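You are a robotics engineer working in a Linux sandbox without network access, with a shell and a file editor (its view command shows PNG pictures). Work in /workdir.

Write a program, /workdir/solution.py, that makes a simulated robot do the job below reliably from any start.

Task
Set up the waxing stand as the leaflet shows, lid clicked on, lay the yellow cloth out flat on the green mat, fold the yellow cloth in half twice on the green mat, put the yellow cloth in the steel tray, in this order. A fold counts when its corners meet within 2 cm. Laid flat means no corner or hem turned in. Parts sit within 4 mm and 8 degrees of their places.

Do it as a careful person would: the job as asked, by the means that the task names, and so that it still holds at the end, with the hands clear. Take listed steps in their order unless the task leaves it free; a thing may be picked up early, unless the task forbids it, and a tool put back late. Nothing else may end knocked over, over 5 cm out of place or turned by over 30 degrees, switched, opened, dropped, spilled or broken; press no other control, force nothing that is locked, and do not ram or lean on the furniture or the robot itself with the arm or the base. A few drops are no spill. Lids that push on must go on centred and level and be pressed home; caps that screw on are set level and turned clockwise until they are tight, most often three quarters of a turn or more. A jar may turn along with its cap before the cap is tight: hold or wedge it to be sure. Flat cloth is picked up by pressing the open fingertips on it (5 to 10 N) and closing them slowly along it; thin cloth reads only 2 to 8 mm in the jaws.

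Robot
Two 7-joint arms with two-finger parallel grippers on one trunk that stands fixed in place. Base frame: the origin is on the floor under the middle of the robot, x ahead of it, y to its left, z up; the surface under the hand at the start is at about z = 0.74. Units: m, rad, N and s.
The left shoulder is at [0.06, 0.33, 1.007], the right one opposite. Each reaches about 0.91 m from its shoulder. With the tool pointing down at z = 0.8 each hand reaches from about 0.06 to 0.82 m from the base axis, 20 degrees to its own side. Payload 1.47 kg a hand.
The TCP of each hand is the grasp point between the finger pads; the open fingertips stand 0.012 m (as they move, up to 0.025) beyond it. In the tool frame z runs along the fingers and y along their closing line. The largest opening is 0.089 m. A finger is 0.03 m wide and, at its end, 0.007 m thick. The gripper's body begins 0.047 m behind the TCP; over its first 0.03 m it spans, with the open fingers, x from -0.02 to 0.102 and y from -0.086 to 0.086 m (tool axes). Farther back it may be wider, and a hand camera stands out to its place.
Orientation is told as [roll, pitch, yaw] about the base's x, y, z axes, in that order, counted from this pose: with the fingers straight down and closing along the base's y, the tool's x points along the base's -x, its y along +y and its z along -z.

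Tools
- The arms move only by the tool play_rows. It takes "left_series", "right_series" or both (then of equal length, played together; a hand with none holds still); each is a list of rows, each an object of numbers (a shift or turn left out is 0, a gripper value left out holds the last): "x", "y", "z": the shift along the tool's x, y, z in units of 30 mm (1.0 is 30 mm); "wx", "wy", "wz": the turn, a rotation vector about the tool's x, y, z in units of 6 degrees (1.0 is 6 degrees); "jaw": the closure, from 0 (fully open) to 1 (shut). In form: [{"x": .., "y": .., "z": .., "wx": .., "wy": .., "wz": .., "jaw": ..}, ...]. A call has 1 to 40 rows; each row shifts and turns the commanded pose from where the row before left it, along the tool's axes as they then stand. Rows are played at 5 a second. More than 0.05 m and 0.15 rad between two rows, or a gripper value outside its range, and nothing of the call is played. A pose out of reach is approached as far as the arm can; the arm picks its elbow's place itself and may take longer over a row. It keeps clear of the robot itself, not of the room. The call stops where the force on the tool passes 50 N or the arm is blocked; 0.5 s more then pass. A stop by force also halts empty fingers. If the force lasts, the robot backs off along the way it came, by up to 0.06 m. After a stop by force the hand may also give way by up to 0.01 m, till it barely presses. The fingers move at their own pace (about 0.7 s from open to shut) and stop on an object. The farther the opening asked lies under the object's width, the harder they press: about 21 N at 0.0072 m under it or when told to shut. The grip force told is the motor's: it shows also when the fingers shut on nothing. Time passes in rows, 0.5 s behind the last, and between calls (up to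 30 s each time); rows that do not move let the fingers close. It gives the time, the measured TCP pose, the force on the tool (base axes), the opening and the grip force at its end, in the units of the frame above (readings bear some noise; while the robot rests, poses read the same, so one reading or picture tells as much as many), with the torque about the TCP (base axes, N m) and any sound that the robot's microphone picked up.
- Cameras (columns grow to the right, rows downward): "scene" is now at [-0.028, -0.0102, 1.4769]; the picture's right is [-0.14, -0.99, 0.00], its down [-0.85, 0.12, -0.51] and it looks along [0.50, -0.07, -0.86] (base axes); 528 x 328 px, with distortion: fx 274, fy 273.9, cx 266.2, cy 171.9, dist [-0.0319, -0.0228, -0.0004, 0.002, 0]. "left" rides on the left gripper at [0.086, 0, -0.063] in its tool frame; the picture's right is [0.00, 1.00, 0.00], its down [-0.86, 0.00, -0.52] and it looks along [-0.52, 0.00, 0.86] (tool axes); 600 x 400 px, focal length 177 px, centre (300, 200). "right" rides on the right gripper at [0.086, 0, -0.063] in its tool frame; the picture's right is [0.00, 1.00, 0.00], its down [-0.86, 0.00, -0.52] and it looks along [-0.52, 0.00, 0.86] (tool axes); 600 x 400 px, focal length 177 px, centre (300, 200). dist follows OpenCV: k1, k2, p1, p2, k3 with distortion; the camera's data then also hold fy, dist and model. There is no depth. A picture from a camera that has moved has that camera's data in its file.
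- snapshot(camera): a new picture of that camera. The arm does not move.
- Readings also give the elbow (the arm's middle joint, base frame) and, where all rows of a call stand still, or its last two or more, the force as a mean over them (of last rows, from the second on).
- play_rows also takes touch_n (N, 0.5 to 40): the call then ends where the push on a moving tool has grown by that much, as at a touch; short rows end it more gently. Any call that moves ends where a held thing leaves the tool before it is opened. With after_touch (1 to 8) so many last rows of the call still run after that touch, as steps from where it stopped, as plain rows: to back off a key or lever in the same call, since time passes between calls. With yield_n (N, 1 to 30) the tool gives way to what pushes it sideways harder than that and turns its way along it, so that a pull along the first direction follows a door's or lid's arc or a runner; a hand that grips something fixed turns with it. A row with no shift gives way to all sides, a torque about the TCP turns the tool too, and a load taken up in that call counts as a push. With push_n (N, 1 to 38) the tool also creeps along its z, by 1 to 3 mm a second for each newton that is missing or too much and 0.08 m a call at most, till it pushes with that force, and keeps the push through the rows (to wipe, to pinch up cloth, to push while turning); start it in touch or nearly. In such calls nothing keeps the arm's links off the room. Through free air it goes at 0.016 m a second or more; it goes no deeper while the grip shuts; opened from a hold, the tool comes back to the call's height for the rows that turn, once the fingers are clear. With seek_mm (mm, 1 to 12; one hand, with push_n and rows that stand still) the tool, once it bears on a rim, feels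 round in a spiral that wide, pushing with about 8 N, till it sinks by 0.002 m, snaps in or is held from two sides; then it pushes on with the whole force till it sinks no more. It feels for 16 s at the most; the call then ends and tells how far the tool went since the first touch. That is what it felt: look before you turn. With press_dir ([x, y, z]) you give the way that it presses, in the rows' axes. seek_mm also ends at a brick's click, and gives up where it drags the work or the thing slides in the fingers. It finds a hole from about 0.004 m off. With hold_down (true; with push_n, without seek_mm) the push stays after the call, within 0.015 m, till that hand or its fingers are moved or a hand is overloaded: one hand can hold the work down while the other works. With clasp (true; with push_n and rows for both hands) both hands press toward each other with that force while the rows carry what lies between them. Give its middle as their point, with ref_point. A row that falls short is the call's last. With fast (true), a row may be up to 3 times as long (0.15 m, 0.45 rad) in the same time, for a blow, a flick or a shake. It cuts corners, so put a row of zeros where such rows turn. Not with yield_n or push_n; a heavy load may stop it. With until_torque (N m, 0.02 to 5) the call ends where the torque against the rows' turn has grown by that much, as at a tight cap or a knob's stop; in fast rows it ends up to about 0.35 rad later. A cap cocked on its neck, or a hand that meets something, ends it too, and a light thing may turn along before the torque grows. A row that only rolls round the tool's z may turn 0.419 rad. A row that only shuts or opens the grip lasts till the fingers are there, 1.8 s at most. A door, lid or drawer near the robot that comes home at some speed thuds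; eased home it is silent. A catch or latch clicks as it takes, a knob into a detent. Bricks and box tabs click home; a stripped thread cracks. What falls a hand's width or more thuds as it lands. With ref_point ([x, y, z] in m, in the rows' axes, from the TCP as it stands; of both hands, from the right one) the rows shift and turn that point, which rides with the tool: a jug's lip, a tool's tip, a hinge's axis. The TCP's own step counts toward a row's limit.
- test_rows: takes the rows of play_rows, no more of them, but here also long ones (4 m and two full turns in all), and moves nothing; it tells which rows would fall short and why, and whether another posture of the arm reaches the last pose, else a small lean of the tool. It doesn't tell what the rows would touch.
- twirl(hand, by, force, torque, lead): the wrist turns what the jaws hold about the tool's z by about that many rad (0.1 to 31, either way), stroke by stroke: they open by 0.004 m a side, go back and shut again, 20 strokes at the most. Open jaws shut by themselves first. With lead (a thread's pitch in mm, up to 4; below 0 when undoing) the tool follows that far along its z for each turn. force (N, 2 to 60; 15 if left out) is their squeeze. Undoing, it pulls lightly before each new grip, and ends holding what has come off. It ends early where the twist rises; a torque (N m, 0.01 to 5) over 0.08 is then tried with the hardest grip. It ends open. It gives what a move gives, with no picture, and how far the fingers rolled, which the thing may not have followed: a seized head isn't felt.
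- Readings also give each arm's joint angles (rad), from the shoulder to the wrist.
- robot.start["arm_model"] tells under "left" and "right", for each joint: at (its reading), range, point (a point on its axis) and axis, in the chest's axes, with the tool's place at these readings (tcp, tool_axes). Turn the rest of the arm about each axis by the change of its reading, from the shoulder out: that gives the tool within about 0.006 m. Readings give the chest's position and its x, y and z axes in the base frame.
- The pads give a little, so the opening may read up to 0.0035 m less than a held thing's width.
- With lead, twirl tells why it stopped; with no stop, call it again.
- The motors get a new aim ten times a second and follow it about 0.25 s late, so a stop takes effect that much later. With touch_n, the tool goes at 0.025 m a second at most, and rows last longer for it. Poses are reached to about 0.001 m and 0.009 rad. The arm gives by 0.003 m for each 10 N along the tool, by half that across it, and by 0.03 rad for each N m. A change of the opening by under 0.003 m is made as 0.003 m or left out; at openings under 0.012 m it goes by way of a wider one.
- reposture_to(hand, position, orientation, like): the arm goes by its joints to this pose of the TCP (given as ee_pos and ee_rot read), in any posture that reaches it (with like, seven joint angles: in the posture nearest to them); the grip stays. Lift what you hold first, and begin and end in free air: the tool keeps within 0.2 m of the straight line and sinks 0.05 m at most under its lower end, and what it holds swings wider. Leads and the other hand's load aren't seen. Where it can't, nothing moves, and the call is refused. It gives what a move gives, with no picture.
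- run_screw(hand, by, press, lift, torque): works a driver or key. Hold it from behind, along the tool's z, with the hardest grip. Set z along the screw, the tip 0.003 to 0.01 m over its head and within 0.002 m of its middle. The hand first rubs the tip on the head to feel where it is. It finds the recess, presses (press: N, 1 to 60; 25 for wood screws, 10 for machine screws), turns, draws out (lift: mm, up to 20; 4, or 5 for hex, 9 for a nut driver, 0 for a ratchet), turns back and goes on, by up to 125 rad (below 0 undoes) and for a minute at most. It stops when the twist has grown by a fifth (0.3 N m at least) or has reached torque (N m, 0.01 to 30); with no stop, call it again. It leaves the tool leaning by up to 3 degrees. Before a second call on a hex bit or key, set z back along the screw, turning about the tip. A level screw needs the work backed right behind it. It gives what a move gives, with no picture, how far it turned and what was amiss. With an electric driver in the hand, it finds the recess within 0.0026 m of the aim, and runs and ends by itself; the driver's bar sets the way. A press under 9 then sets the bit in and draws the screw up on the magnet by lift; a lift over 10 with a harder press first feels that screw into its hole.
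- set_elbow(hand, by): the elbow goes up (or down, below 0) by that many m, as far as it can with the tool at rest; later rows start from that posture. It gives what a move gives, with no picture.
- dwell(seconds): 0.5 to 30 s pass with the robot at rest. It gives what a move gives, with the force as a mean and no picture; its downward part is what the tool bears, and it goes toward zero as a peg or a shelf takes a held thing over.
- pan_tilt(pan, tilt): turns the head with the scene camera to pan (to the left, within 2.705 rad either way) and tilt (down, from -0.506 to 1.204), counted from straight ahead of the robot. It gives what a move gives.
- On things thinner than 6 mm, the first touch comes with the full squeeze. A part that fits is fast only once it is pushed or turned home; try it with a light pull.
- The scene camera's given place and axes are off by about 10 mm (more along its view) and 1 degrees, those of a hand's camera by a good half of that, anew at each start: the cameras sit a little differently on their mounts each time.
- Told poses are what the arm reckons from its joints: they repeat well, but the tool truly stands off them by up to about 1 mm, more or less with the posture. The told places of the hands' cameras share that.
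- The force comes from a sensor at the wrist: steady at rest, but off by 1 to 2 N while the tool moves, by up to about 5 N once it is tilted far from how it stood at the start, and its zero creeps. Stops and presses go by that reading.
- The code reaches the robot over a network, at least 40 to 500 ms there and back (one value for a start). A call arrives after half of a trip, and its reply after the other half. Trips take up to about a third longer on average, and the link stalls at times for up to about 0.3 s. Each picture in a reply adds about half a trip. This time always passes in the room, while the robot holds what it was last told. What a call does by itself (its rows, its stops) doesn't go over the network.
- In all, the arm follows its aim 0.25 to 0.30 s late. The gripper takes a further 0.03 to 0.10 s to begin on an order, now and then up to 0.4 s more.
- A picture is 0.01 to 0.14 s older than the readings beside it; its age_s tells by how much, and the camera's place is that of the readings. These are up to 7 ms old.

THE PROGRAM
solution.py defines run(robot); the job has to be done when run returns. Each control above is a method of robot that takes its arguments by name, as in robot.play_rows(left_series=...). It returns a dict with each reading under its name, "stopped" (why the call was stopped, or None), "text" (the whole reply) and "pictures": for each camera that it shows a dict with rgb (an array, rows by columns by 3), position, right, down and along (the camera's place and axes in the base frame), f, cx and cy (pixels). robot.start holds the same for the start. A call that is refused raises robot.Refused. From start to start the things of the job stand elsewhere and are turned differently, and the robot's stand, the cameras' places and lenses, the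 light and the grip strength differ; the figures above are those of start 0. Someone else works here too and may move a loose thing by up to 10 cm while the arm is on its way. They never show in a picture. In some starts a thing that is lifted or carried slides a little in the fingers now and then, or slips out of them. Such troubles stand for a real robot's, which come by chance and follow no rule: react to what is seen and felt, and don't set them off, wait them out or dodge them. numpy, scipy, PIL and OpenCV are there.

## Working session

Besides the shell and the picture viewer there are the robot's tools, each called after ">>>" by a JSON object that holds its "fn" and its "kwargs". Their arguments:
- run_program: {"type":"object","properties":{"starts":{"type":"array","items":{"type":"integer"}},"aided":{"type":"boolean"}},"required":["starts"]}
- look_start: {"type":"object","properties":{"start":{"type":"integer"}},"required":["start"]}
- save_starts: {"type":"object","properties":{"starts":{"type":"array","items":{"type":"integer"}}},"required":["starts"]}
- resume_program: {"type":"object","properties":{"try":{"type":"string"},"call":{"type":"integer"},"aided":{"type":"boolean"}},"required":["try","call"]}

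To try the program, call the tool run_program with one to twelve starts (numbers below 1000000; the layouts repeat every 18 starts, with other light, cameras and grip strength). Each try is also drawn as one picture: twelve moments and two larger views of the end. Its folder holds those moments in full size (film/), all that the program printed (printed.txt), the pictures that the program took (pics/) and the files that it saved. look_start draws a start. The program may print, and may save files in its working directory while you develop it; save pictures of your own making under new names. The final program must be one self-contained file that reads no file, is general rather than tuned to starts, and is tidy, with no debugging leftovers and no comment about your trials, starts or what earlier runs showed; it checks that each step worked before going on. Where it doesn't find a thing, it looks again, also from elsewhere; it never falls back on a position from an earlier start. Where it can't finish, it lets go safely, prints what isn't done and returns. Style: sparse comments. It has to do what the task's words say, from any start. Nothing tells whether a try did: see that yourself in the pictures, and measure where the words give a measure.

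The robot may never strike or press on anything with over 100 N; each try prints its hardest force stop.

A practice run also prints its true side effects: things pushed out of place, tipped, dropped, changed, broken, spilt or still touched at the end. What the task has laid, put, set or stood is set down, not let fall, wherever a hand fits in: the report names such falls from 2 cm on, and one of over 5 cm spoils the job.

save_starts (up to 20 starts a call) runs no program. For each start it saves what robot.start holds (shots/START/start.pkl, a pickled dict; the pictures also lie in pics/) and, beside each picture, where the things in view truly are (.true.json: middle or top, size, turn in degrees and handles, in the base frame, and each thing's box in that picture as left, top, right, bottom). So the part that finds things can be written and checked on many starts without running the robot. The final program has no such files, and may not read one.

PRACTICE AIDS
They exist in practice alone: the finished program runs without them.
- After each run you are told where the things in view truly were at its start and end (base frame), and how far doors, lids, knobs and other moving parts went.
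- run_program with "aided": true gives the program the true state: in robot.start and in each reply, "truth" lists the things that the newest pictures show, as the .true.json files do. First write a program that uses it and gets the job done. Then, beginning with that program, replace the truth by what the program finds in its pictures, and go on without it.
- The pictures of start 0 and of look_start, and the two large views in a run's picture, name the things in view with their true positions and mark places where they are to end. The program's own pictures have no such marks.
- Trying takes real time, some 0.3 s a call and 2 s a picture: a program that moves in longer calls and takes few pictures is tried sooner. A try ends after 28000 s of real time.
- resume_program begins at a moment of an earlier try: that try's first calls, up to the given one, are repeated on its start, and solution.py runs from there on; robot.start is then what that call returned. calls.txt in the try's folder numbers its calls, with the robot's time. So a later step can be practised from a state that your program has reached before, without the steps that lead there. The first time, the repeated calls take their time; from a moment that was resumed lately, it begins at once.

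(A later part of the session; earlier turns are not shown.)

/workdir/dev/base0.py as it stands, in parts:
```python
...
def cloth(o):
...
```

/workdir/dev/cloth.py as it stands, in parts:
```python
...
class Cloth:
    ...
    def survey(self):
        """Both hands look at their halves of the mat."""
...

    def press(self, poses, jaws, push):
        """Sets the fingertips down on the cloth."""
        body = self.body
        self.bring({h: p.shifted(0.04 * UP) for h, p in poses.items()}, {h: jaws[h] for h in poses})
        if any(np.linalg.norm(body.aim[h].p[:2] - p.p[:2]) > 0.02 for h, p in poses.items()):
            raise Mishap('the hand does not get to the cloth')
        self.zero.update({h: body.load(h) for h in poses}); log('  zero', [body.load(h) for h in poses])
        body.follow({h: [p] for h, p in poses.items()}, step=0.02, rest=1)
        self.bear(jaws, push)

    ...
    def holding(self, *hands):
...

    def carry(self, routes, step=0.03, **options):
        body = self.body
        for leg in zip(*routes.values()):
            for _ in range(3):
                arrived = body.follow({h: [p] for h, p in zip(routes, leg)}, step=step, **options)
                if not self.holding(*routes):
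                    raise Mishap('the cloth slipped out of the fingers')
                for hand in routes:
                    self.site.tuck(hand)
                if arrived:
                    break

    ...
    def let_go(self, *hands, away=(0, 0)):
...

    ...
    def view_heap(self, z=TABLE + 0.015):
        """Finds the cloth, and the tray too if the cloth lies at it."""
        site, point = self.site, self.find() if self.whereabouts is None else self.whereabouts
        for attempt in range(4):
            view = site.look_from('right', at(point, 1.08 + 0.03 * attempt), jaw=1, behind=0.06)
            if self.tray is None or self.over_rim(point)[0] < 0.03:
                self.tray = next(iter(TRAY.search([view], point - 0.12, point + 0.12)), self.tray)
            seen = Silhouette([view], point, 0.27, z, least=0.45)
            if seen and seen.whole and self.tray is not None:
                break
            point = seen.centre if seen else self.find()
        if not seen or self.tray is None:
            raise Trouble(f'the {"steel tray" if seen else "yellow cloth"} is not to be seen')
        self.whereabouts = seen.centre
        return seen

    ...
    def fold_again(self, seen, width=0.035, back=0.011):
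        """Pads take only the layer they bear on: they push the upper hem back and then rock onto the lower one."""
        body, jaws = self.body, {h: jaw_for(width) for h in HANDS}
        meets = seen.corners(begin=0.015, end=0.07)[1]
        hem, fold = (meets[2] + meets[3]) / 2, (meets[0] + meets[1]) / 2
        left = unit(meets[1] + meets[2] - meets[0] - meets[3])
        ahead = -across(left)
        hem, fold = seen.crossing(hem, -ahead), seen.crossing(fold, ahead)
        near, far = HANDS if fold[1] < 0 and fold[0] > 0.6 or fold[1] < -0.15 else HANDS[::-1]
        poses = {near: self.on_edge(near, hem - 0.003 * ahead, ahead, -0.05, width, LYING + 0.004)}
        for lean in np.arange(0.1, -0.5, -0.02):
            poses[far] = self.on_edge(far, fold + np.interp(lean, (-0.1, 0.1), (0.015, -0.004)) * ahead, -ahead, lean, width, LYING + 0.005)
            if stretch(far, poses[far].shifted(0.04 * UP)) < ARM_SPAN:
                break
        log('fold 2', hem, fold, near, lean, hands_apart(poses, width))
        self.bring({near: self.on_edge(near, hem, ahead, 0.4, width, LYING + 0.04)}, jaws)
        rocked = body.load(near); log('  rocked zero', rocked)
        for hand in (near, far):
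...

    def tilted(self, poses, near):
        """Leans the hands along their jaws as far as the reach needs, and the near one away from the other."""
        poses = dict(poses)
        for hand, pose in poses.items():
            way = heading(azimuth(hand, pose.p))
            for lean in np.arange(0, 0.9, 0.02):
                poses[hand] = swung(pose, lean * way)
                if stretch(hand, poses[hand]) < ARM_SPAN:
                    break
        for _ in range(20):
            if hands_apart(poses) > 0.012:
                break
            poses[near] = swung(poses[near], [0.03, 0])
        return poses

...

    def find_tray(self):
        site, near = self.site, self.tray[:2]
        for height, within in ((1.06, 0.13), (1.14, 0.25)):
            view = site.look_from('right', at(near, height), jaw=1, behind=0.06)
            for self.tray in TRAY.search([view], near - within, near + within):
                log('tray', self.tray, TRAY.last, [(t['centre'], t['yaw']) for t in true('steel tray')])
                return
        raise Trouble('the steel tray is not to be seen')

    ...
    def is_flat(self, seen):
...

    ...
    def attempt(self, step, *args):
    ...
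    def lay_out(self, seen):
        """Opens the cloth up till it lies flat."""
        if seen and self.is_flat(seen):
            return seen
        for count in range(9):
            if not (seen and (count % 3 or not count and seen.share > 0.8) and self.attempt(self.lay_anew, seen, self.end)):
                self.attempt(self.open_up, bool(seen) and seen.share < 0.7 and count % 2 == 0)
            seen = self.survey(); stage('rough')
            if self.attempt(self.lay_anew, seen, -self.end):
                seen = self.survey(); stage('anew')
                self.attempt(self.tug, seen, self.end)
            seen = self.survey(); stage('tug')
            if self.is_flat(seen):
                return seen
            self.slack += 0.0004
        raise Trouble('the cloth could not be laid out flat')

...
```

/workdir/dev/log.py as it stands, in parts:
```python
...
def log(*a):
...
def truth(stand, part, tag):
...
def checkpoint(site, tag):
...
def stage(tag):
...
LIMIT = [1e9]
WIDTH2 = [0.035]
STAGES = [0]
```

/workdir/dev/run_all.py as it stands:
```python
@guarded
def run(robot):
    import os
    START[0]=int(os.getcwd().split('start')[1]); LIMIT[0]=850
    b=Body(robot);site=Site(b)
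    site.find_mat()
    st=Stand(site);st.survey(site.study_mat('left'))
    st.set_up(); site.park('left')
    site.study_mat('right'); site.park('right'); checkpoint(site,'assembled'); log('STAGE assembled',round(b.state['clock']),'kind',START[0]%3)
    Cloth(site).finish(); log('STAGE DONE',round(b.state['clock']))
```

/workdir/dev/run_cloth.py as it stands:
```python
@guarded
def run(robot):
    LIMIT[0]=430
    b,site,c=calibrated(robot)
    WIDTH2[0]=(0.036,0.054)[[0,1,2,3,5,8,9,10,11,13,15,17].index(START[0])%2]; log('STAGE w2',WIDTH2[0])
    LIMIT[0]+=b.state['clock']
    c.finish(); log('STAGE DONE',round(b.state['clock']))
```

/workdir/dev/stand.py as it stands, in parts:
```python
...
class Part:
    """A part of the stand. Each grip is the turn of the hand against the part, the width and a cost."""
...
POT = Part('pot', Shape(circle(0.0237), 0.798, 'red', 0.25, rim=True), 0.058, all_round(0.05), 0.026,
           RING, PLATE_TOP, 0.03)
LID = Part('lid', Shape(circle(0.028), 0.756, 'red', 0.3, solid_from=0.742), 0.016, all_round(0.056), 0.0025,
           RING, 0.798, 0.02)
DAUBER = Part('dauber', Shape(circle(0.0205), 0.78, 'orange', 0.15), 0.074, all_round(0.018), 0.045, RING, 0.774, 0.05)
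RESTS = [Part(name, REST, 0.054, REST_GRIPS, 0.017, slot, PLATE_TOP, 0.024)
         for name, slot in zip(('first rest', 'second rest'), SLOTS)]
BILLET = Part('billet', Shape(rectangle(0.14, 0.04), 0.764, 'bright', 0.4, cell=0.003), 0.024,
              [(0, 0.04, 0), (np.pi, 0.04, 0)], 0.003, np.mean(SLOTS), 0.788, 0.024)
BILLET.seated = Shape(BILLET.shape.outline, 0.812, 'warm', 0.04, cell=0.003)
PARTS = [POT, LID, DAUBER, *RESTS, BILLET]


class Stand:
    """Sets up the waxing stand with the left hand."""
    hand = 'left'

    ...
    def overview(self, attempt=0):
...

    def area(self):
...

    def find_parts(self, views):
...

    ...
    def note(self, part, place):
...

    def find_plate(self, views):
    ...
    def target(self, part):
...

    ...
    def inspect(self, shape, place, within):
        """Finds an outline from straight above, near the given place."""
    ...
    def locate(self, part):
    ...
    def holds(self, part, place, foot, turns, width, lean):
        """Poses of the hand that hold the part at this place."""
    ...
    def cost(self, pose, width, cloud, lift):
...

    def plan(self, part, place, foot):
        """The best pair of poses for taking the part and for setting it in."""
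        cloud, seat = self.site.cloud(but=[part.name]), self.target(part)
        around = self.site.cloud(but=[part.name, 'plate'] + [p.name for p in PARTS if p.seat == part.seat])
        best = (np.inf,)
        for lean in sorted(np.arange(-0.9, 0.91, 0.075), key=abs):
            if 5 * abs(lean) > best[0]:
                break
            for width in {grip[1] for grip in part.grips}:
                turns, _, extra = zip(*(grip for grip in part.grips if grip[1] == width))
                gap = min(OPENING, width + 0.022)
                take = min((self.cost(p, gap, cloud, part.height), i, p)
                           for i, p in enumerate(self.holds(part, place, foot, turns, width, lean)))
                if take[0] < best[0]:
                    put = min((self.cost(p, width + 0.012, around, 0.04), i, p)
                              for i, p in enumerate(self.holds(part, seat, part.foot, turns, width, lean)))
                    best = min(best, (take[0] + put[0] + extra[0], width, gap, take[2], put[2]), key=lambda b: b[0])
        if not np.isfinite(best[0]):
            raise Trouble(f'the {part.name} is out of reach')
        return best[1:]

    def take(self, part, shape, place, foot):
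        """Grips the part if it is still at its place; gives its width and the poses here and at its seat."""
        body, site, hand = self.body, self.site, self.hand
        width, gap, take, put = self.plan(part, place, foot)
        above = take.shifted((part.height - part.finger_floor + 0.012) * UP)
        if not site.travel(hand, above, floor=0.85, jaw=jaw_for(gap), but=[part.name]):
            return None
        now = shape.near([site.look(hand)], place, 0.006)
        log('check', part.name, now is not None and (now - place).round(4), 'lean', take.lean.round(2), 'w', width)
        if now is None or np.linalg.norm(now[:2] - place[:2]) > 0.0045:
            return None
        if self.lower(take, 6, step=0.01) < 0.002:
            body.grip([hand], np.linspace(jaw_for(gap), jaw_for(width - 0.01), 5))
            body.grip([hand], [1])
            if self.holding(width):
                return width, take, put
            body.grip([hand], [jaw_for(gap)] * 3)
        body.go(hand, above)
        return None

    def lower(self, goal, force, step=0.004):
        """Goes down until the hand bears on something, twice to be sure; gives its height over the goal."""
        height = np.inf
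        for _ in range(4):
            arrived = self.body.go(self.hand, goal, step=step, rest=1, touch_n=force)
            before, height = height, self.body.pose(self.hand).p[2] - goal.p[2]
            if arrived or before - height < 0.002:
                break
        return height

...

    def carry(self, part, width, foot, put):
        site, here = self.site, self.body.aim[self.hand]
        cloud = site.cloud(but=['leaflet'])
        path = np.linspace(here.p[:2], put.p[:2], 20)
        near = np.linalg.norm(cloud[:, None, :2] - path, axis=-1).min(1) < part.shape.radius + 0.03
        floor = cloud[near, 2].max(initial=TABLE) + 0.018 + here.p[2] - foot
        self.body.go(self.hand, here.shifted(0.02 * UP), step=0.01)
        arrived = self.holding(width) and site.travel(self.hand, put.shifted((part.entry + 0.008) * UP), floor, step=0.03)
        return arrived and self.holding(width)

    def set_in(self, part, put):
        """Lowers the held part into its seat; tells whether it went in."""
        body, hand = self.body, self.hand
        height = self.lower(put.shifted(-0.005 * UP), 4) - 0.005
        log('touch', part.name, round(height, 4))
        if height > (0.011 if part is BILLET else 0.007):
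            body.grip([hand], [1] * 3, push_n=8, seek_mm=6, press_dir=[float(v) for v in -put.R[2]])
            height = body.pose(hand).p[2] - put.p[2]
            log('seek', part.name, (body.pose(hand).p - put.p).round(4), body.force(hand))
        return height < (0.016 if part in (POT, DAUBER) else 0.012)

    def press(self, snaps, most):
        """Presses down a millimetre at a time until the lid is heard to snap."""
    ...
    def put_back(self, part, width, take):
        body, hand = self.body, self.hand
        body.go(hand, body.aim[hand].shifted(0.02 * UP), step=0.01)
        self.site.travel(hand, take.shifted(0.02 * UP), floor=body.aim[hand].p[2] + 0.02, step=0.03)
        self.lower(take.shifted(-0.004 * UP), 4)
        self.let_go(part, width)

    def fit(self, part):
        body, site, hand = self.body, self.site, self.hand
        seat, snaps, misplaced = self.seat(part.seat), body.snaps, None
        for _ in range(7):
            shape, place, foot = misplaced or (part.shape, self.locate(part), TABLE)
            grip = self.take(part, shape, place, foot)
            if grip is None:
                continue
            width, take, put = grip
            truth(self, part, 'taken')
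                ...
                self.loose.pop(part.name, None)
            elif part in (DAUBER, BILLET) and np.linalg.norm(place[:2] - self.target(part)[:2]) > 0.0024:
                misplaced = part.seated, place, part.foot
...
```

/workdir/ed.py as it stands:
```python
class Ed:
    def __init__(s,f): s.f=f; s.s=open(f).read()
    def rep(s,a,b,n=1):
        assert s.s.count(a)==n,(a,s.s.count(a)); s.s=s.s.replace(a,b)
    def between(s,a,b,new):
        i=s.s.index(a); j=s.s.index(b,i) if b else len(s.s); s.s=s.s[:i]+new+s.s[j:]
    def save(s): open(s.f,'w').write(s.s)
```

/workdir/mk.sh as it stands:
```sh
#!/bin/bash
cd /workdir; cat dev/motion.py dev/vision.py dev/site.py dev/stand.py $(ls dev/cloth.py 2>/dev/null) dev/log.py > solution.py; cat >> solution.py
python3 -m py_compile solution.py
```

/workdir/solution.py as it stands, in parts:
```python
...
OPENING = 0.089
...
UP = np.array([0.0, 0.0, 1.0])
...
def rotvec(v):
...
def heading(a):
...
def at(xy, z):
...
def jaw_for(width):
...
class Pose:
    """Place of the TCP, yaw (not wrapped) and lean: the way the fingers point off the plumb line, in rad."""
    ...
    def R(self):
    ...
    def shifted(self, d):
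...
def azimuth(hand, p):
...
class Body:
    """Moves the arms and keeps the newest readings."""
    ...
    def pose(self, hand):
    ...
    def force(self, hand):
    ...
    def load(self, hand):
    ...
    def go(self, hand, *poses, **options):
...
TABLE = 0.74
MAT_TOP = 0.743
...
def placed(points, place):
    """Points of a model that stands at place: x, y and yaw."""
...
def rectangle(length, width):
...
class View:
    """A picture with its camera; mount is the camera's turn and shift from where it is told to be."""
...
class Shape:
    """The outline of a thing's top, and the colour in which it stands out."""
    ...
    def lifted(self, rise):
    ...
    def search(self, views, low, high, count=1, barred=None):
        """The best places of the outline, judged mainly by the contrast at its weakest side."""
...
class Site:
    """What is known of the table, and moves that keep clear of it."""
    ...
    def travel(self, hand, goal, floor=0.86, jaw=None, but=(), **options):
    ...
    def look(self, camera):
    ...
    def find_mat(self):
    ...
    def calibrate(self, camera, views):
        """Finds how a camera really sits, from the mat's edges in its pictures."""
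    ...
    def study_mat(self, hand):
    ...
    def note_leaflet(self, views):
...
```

```bash
cd /workdir; cp dev/stand.py dev/stand_v1.py; cp dev/cloth.py dev/cloth_v16.py; cat > /tmp/e1.py <<'E'
from ed import Ed
e=Ed('dev/stand.py')
e.rep('''PARTS = [POT, LID, DAUBER, *RESTS, BILLET]
''','''PARTS = [POT, LID, DAUBER, *RESTS, BILLET]
REST_FACE = Shape(rectangle(0.054, 0.07) + [0.007, 0], 0.756, 'blue', 0.2, solid_from=0.743, yaws=(0, 2 * np.pi))
REST_FACE.points[(REST_FACE.side == 0) & (np.abs(REST_FACE.points[:, 1]) < 0.0215), 0] = 0.02
TOPPLED = Part('toppled rest', REST_FACE, 0.016, [(0, 0.07, 0), (np.pi, 0.07, 0), (np.pi / 2, 0.04, 1), (-np.pi / 2, 0.04, 1)],
               0.003, None, MAT_TOP, 0.01)
''')
e.rep('''        for attempt in range(4):
            place = self.inspect(part.shape, self.loose[part.name], 0.02) if part.name in self.loose else None
            if place is not None:
                self.note(part, place)
                return place
            self.find_parts(self.overview(attempt))
''','''        for attempt in range(6):
            place = self.inspect(part.shape, self.loose[part.name], 0.02) if part.name in self.loose else None
            if place is not None:
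                self.note(part, place)
                return place
            views = self.overview(attempt)
            self.find_parts(views)
            for rest in RESTS:
                if rest in self.left and rest.name not in self.loose:
                    self.stand_up(rest, views)
''')
e.rep('''    def plan(self, part, place, foot):
        """The best pair of poses for taking the part and for setting it in."""
        cloud, seat = self.site.cloud(but=[part.name]), self.target(part)
''','''    def plan(self, part, place, foot, seat):
        """The best pair of poses for taking the part and for setting it in."""
        cloud = self.site.cloud(but=[part.name])
''')
e.between('    def take(self','    def lower(self','''    def take(self, part, shape, place, foot, seat):
        """Grips the part if it is still at its place; gives its width and the poses here and at its seat."""
        body, site, hand = self.body, self.site, self.hand
        width, gap, take, put = self.plan(part, place, foot, seat)
        above = take.shifted((part.height - part.finger_floor + 0.012) * UP)
        if not site.travel(hand, above, floor=0.85, jaw=jaw_for(gap), but=[part.name]):
            return None
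        now = shape.near([site.look(hand)], place, 0.006)
        log('check', part.name, now is not None and (now - place).round(4), 'lean', take.lean.round(2), 'w', width)
        if part is not TOPPLED and (now is None or np.linalg.norm(now[:2] - place[:2]) > 0.0045):
            if now is not None:
                self.loose[part.name] = now
            return None
        if self.lower(take, 6, step=0.01) < (0.012 if part is TOPPLED else 0.002):
            if self.clasp(gap, width):
                return width, take, put
        body.go(hand, above)
        return None

    def clasp(self, gap, width):
        self.body.grip([self.hand], np.linspace(jaw_for(gap), jaw_for(width - 0.01), 5))
        self.body.grip([self.hand], [1])
        if self.holding(width):
            return True
        self.body.grip([self.hand], [jaw_for(gap)] * 3)
        return False

''')
e.between('    def carry(self','    def press(self','''    def carry(self, part, width, foot, put):
        site, here = self.site, self.body.aim[self.hand]
        cloud = site.cloud(but=['leaflet'])
        path = np.linspace(here.p[:2], put.p[:2], 30)
        near = np.linalg.norm(cloud[:, None, :2] - path, axis=-1).min(1) < part.shape.radius + 0.02
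        floor = cloud[near, 2].max(initial=TABLE) + 0.026 + here.p[2] - foot
        self.body.go(self.hand, here.shifted(0.02 * UP), step=0.01)
        arrived = self.holding(width) and site.travel(self.hand, put.shifted((part.entry + 0.018) * UP), floor, step=0.02)
        return arrived and self.holding(width)

    def set_in(self, part, put):
        """Lowers the held part into its seat; tells whether it went in."""
        body, hand = self.body, self.hand
        height = self.lower(put.shifted(-0.005 * UP), 4) - 0.005
        log('touch', part.name, round(height, 4))
        if (0.011 if part is BILLET else 0.007) < height < (0.021 if part in RESTS else 0.04) and self.holding(body.width(hand)):
            body.grip([hand], [1] * 3, push_n=8, seek_mm=6, press_dir=[float(v) for v in -put.R[2]])
            height = body.pose(hand).p[2] - put.p[2]
            log('seek', part.name, (body.pose(hand).p - put.p).round(4), body.force(hand))
        return height < (0.016 if part in (POT, DAUBER) else 0.012)

''')
e.rep(" and self.holding(body.width(hand)):",":")
e.rep("self.site.travel(hand, take.shifted(0.02 * UP), floor=body.aim[hand].p[2] + 0.02, step=0.03)","self.site.travel(hand, take.shifted(0.035 * UP), floor=body.aim[hand].p[2] + 0.02, step=0.02)")
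e.rep('''    def fit(self, part):
''','''    def upending(self, place):
        """The hand's poses on a rest that lies at this place on the mat, and when it has turned it upright."""
        way = heading(place[2])
        low, = self.holds(TOPPLED, place + at(0.015 * way, 0), MAT_TOP, [0], 0.07, -0.9)
        edge = at(place[:2] - 0.02 * way, MAT_TOP)
        swing = rotvec(np.pi / 2 * np.cross(at(way, 0), UP))
        return low, Pose(edge + swing @ (low.p - edge), low.yaw, low.lean + np.pi / 2 * way)

    def stand_up(self, rest, views):
        """Lays a toppled rest on the mat, where the hand has room to lean, and turns it upright there."""
        body, site, hand = self.body, self.site, self.hand
        cloud = site.cloud()
        spots = [np.r_[xy, azimuth(hand, xy) + np.pi + turn] for turn in (0, 0.5, -0.5, 1, -1, 1.5, -1.5)
                 for xy in placed([[x, y] for x in (-0.12, 0, 0.12) for y in (-0.06, 0.03, 0.12)], site.mat)]
        spot = spots[np.argmin([sum(self.cost(p, OPENING, cloud, 0.03) for p in self.upending(s)) + 0.02 * i for i, s in enumerate(spots)])]
        for guess in REST_FACE.search(views, *self.area(), barred=site.behind_leaflet):
            for foot in (TABLE, 0.75, 0.76):
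                place = self.inspect(REST_FACE.lifted(foot - TABLE), guess, 0.015)
                log('toppled', guess, foot, place, spot)
                if place is not None:
                    break
            else:
                return
            grip = self.take(TOPPLED, REST_FACE.lifted(foot - TABLE), place, foot, spot)
            if grip is None or not self.carry(TOPPLED, grip[0], foot, grip[2]):
                return
            self.lower(grip[2].shifted(-0.01 * UP), 4)
            self.let_go(TOPPLED, grip[0])
            place = self.inspect(TOPPLED.seated, spot, 0.02)
            log('laid', place); truth(self, rest, 'set')
            if place is None:
                return
            low, high = self.upending(place)
            if site.travel(hand, low.shifted(0.03 * UP), jaw=0) and self.lower(low, 6) < 0.003 and self.clasp(OPENING, 0.07):
                truth(self, rest, 'clasped')
                body.go(hand, low.shifted(0.03 * UP), high.shifted(0.03 * UP), step=0.015, rest=2)
                truth(self, rest, 'turned')
                self.lower(high.shifted(-0.005 * UP), 4)
                self.note(rest, place - at(0.028 * heading(place[2]), 0))
            self.let_go(rest, 0.077)
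            truth(self, rest, 'stood')

    def fit(self, part):
''')
e.rep('''        for _ in range(7):
            shape, place, foot = misplaced or (part.shape, self.locate(part), TABLE)
            grip = self.take(part, shape, place, foot)
''','''        for _ in range(10):
            shape, place, foot = misplaced or (part.shape, self.locate(part), TABLE)
            grip = self.take(part, shape, place, foot, self.target(part))
''')
e.rep("elif part in (DAUBER, BILLET) and","elif part is BILLET and")
e.save()

e=Ed('dev/cloth.py')
e.between('    def tilted(self','    def find_tray(self','')
e.rep("hem - 0.003 * ahead, ahead, -0.05","hem - 0.005 * ahead, ahead, -0.05")
e.rep('''        if seen and self.is_flat(seen):
            return seen
        for count in range(9):
''','''        if seen and seen.share > 0.9 and not self.is_flat(seen) and self.attempt(self.tug, seen, self.end):
            seen = self.survey(); stage('tug')
        if seen and self.is_flat(seen):
            return seen
        for count in range(9):
''')
e.save()
e=Ed('dev/log.py')
e.rep("WIDTH2 = [0.035]\nSTAGES = [0]\n","")
e.save()
E
python3 /tmp/e1.py; sed -i '/WIDTH2/d' dev/run_cloth.py
cat > dev/run_t.py <<'E'
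@guarded
def run(robot):
    b=Body(robot);site=Site(b)
    site.find_mat()
    st=Stand(site);st.left=st.left[3:]
    views=site.study_mat('left')
    v=st.overview(0); site.calibrate('left',views+v); site.note_leaflet(v+views[-1:]); log('plate',st.find_plate(v),st.plate)
    for p in PARTS[:3]: site.obstacles[p.name]=p.cloud(st.seat(p.seat),p.foot)
    checkpoint(site,'x'); pickle.dump(st.plate,open('plate.pkl','wb'))
    st.fit(st.left[0]); st.loose.pop(st.left.pop(0).name, None)
    st.fit(st.left[0]); log('STAGE DONE')
E
./mk.sh < dev/run_t.py; python3 undef.py solution.py
cat > /tmp/t1.py <<'E'
import sys,os,json,glob,numpy as np
os.chdir('/tmp'); sys.path.insert(0,'/workdir')
from solution import *
from PIL import Image
def view(n):
    f='/workdir/runs/112_start119/pics/%03d_left'%n
    d=json.load(open(f+'.json')); d['rgb']=np.array(Image.open(f+'.png').convert('RGB')); return View(d)
print(sorted(os.path.basename(f) for f in glob.glob('/workdir/runs/112_start119/pics/*.png')))
E
python3 /tmp/t1.py; grep -n snapshot runs/112_start119/calls.txt | tail -22 | tr '\n' ' '
```

```text
undefined set()
unused ['variant', 'verbose', 'calibrated', 'on_level', 'set_up', 'finish']
self attrs set()
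['000_left.png', '000_right.png', '000_scene.png', '008_scene.png', '010_left.png', '013_left.png', '015_left.png', '019_left.png', '022_left.png', '024_left.png', '027_left.png', '030_left.png', '033_left.png', '035_left.png', '038_left.png', '040_left.png', '045_left.png', '049_left.png', '057_left.png', '059_left.png', '062_left.png', '067_left.png', '070_left.png', '086_left.png', '088_left.png', '091_left.png', '095_left.png', '099_left.png', '106_left.png', '109_left.png', '111_left.png', '116_left.png', '119_left.png', '121_left.png', '124_left.png', '126_left.png', '129_left.png', '131_left.png', '133_left.png', '138_left.png', '141_left.png', '148_left.png', '151_left.png', '153_left.png', '155_left.png', '158_left.png', '160_left.png', '162_left.png', '165_left.png', '167_left.png', '169_left.png', '172_left.png', '174_left.png', '176_left.png']
96:96 161.5 s snapshot 98:98 164.1 s snapshot 100:100 169.2 s snapshot 102:102 173.2 s snapshot 104:104 178.9 s snapshot 106:106 183.5 s snapshot 108:108 186.5 s snapshot 112:112 192.8 s snapshot 115:115 199.3 s snapshot 121:121 208.9 s snapshot 123:123 213.8 s snapshot 125:125 217.8 s snapshot 127:127 223.4 s snapshot 129:129 227.8 s snapshot 131:131 232.6 s snapshot 133:133 236.6 s snapshot 135:135 244.6 s snapshot 137:137 248.6 s snapshot 139:139 254.2 s snapshot 141:141 258.4 s snapshot 143:143 263.3 s snapshot 145:145 267.3 s snapshot 
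```

```bash
cd /workdir; cat >> /tmp/t1.py <<'E'
import time
for ns in ((151,153,155),(158,160,162)):
    V=[view(n) for n in ns]
    t=time.time()
    f=REST_FACE.search(V,np.array([0.3,-0.2]),np.array([0.95,0.7]),3); print(f,REST_FACE.last,time.time()-t)
    print([REST_FACE.fit([v],f[0]) for v in V])
E
python3 /tmp/t1.py | tail -4;  grep "LOST" runs/112_start119/log.txt
```

```text
['000_left.png', '000_right.png', '000_scene.png', '008_scene.png', '010_left.png', '013_left.png', '015_left.png', '019_left.png', '022_left.png', '024_left.png', '027_left.png', '030_left.png', '033_left.png', '035_left.png', '038_left.png', '040_left.png', '045_left.png', '049_left.png', '057_left.png', '059_left.png', '062_left.png', '067_left.png', '070_left.png', '086_left.png', '088_left.png', '091_left.png', '095_left.png', '099_left.png', '106_left.png', '109_left.png', '111_left.png', '116_left.png', '119_left.png', '121_left.png', '124_left.png', '126_left.png', '129_left.png', '131_left.png', '133_left.png', '138_left.png', '141_left.png', '148_left.png', '151_left.png', '153_left.png', '155_left.png', '158_left.png', '160_left.png', '162_left.png', '165_left.png', '167_left.png', '169_left.png', '172_left.png', '174_left.png', '176_left.png']
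[array([0.546 , 0.25  , 6.1481])] 0.3966751247644425 2.2167673110961914
[(array([0.5479, 0.2494, 6.173 ]), np.float64(1.0)), (array([0.5507, 0.2506, 6.1694]), np.float64(1.0)), (array([0.5432, 0.2507, 6.1676]), np.float64(0.972972972972973))]
[] 0.3966751247644425 2.1831042766571045
 161.4 #96    TRUE LOST first rest rel tcp [   4.5  -19.3 -126.4] rel seat [ 88.1 -21.8] z [0.74, 0.756] tilt 90 yaw -80Traceback (most recent call last):
  File "/tmp/t1.py", line 14, in <module>
    print([REST_FACE.fit([v],f[0]) for v in V])
                             ~^^^
IndexError: list index out of range
```

```bash
cd /workdir; sed -i "s/0.756, 'blue', 0.2, solid_from=0.743, yaws/0.756, 'blue', 0.15, solid_from=0.743, yaws/" dev/stand.py; (sed 's/def run(robot)/def run_t(robot)/' dev/run_t.py; sed 's/def run(robot)/def run_a(robot)/; s/LIMIT\[0\]=850/LIMIT[0]=900/' dev/run_all.py; echo "def run(robot): (run_t if robot.start['clock']>1 else run_a)(robot)") | ./mk.sh; python3 undef.py solution.py
```

```text
undefined set()
unused ['variant', 'verbose', 'calibrated', 'on_level']
self attrs set()
```

>>> {"fn": "resume_program", "kwargs": {"try": "112_start119", "call": 96, "aided": true}}

```text
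start 119: the program ran to its end; ended at 340 s after 98 calls; force stops 0; side effects: none; picture: runs/119_start119/film.png
truly, at the start (base frame, m): wax pot middle [0.614, 0.203, 0.769], turned -5.0 degrees; felt dauber middle [0.618, 0.379, 0.777], turned 164.0 degrees; billet rest middle [0.637, 0.287, 0.767], turned -31.0 degrees; billet rest middle [0.711, 0.268, 0.767], turned 129.0 degrees; sample billet middle [0.748, 0.431, 0.752], turned -36.0 degrees; pot lid middle [0.711, 0.193, 0.748], turned 0.0 degrees; yellow cloth middle [0.639, -0.41, 0.763], its own corners [[0.602, -0.388, 0.745], [0.623, -0.513, 0.774], [0.651, -0.431, 0.774], [0.699, -0.283, 0.741]], 28% lying open; green mat top [0.585, -0.055, 0.743], turned -90.0 degrees; steel tray middle [0.612, -0.422, 0.752], turned -66.0 degrees
truly, at the end (base frame, m): wax pot middle [0.471, 0.366, 0.777], turned -36.0 degrees; felt dauber middle [0.471, 0.366, 0.811], turned 164.0 degrees; billet rest middle [0.47, 0.275, 0.775], turned -90.0 degrees; billet rest middle [0.47, 0.185, 0.775], turned 90.0 degrees; pot lid middle [0.471, 0.366, 0.806], turned 45.0 degrees; yellow cloth middle [0.639, -0.41, 0.763], its own corners [[0.602, -0.388, 0.745], [0.623, -0.513, 0.774], [0.651, -0.431, 0.774], [0.699, -0.283, 0.741]], 28% lying open; green mat top [0.585, -0.055, 0.743], turned -90.0 degrees; steel tray middle [0.612, -0.422, 0.752], turned -66.0 degrees
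```

```bash
cd /workdir; cut -c1-200 runs/119_*/log.txt
```

```text
 181.7 #12    elbow left 0.1 play_rows
 209.4 #26 plate True [0.469  0.2795 4.7106]
 209.4 #26 CHECKPOINT x
 229.9 #34 toppled [0.5499 0.2522 6.1481] 0.74 [0.5499 0.2528 6.1774] [ 0.464  -0.0256  1.4198]
 236.0 #36 check toppled rest [-0.0003 -0.0001  0.0042] lean [ 0. -0.] w 0.07
 255.9 #47 laid [ 0.4642 -0.0257  4.5643]
 255.9 #47    TRUE set second rest rel tcp [ -12.7  -91.9 -105. ] rel seat [  -4.8 -216.5] z [0.743, 0.759] tilt 90 yaw -9
 263.1 #48    elbow left -0.09 play_rows
 270.5 #53    TRUE clasped second rest rel tcp [  3.5  18.2 -19.6] rel seat [  -4.8 -215.5] z [0.743, 0.759] tilt 90 yaw -23
 274.5 #55    TRUE turned second rest rel tcp [ -2.5 -18.2 -18.1] rel seat [   0.2 -181.5] z [0.771, 0.826] tilt 0 yaw -9
 281.3 #60    TRUE stood second rest rel tcp [ -2.5 -17.9 -74.6] rel seat [   0.2 -180.5] z [0.743, 0.797] tilt 0 yaw -9
 287.3 #64 check first rest [-0.0003 -0.0001  0.0009] lean [0. 0.] w 0.016
 293.0 #68    TRUE taken first rest rel tcp [  0.2   1.2 -14.7] rel seat [168.   11.5] z [0.74, 0.794] tilt 0 yaw 59
 297.9 #71    TRUE carried first rest rel tcp [  0.4   0.7 -14.2] rel seat [1.  0.5] z [0.79, 0.845] tilt 0 yaw 0
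 302.3 #73 touch first rest -0.0002
 307.5 #77 seen first rest [ 0.0005 -0.0001 -3.143 ]
 307.5 #77    TRUE set first rest rel tcp [  86.9    0.  -116.8] rel seat [1.  0.5] z [0.748, 0.802] tilt 0 yaw 0
 313.7 #81 check second rest [-0.0049  0.0007  0.0029] lean [ 0. -0.] w 0.016
 319.1 #85 check second rest [-0.0033  0.0006 -0.001 ] lean [ 0. -0.] w 0.016
 325.4 #89    TRUE taken second rest rel tcp [  0.7   0.3 -11.2] rel seat [   0.2 -181.5] z [0.743, 0.797] tilt 0 yaw -9
 330.3 #92    TRUE carried second rest rel tcp [  0.5   0.2 -11.2] rel seat [1.2 0.5] z [0.793, 0.847] tilt 0 yaw 0
 334.8 #94 touch second rest -0.0024
 340.0 #98 seen second rest [ 0.0004  0.0003 -3.147 ]
 340.0 #98    TRUE set second rest rel tcp [  87.7    0.5 -117.7] rel seat [1.2 0.5] z [0.748, 0.802] tilt 0 yaw 0
 340.0 #98 STAGE DONE
```

```bash
cd /workdir; sed -i 's/now\[:2\] - place\[:2\]) > 0.0045/now[:2] - place[:2]) > 0.006/' dev/stand.py; sed -i 's/LIMIT\[0\]=850/LIMIT[0]=900/' dev/run_all.py; ./mk.sh < dev/run_all.py; python3 undef.py solution.py
```

```text
undefined set()
unused ['variant', 'verbose', 'calibrated', 'on_level']
self attrs set()
```

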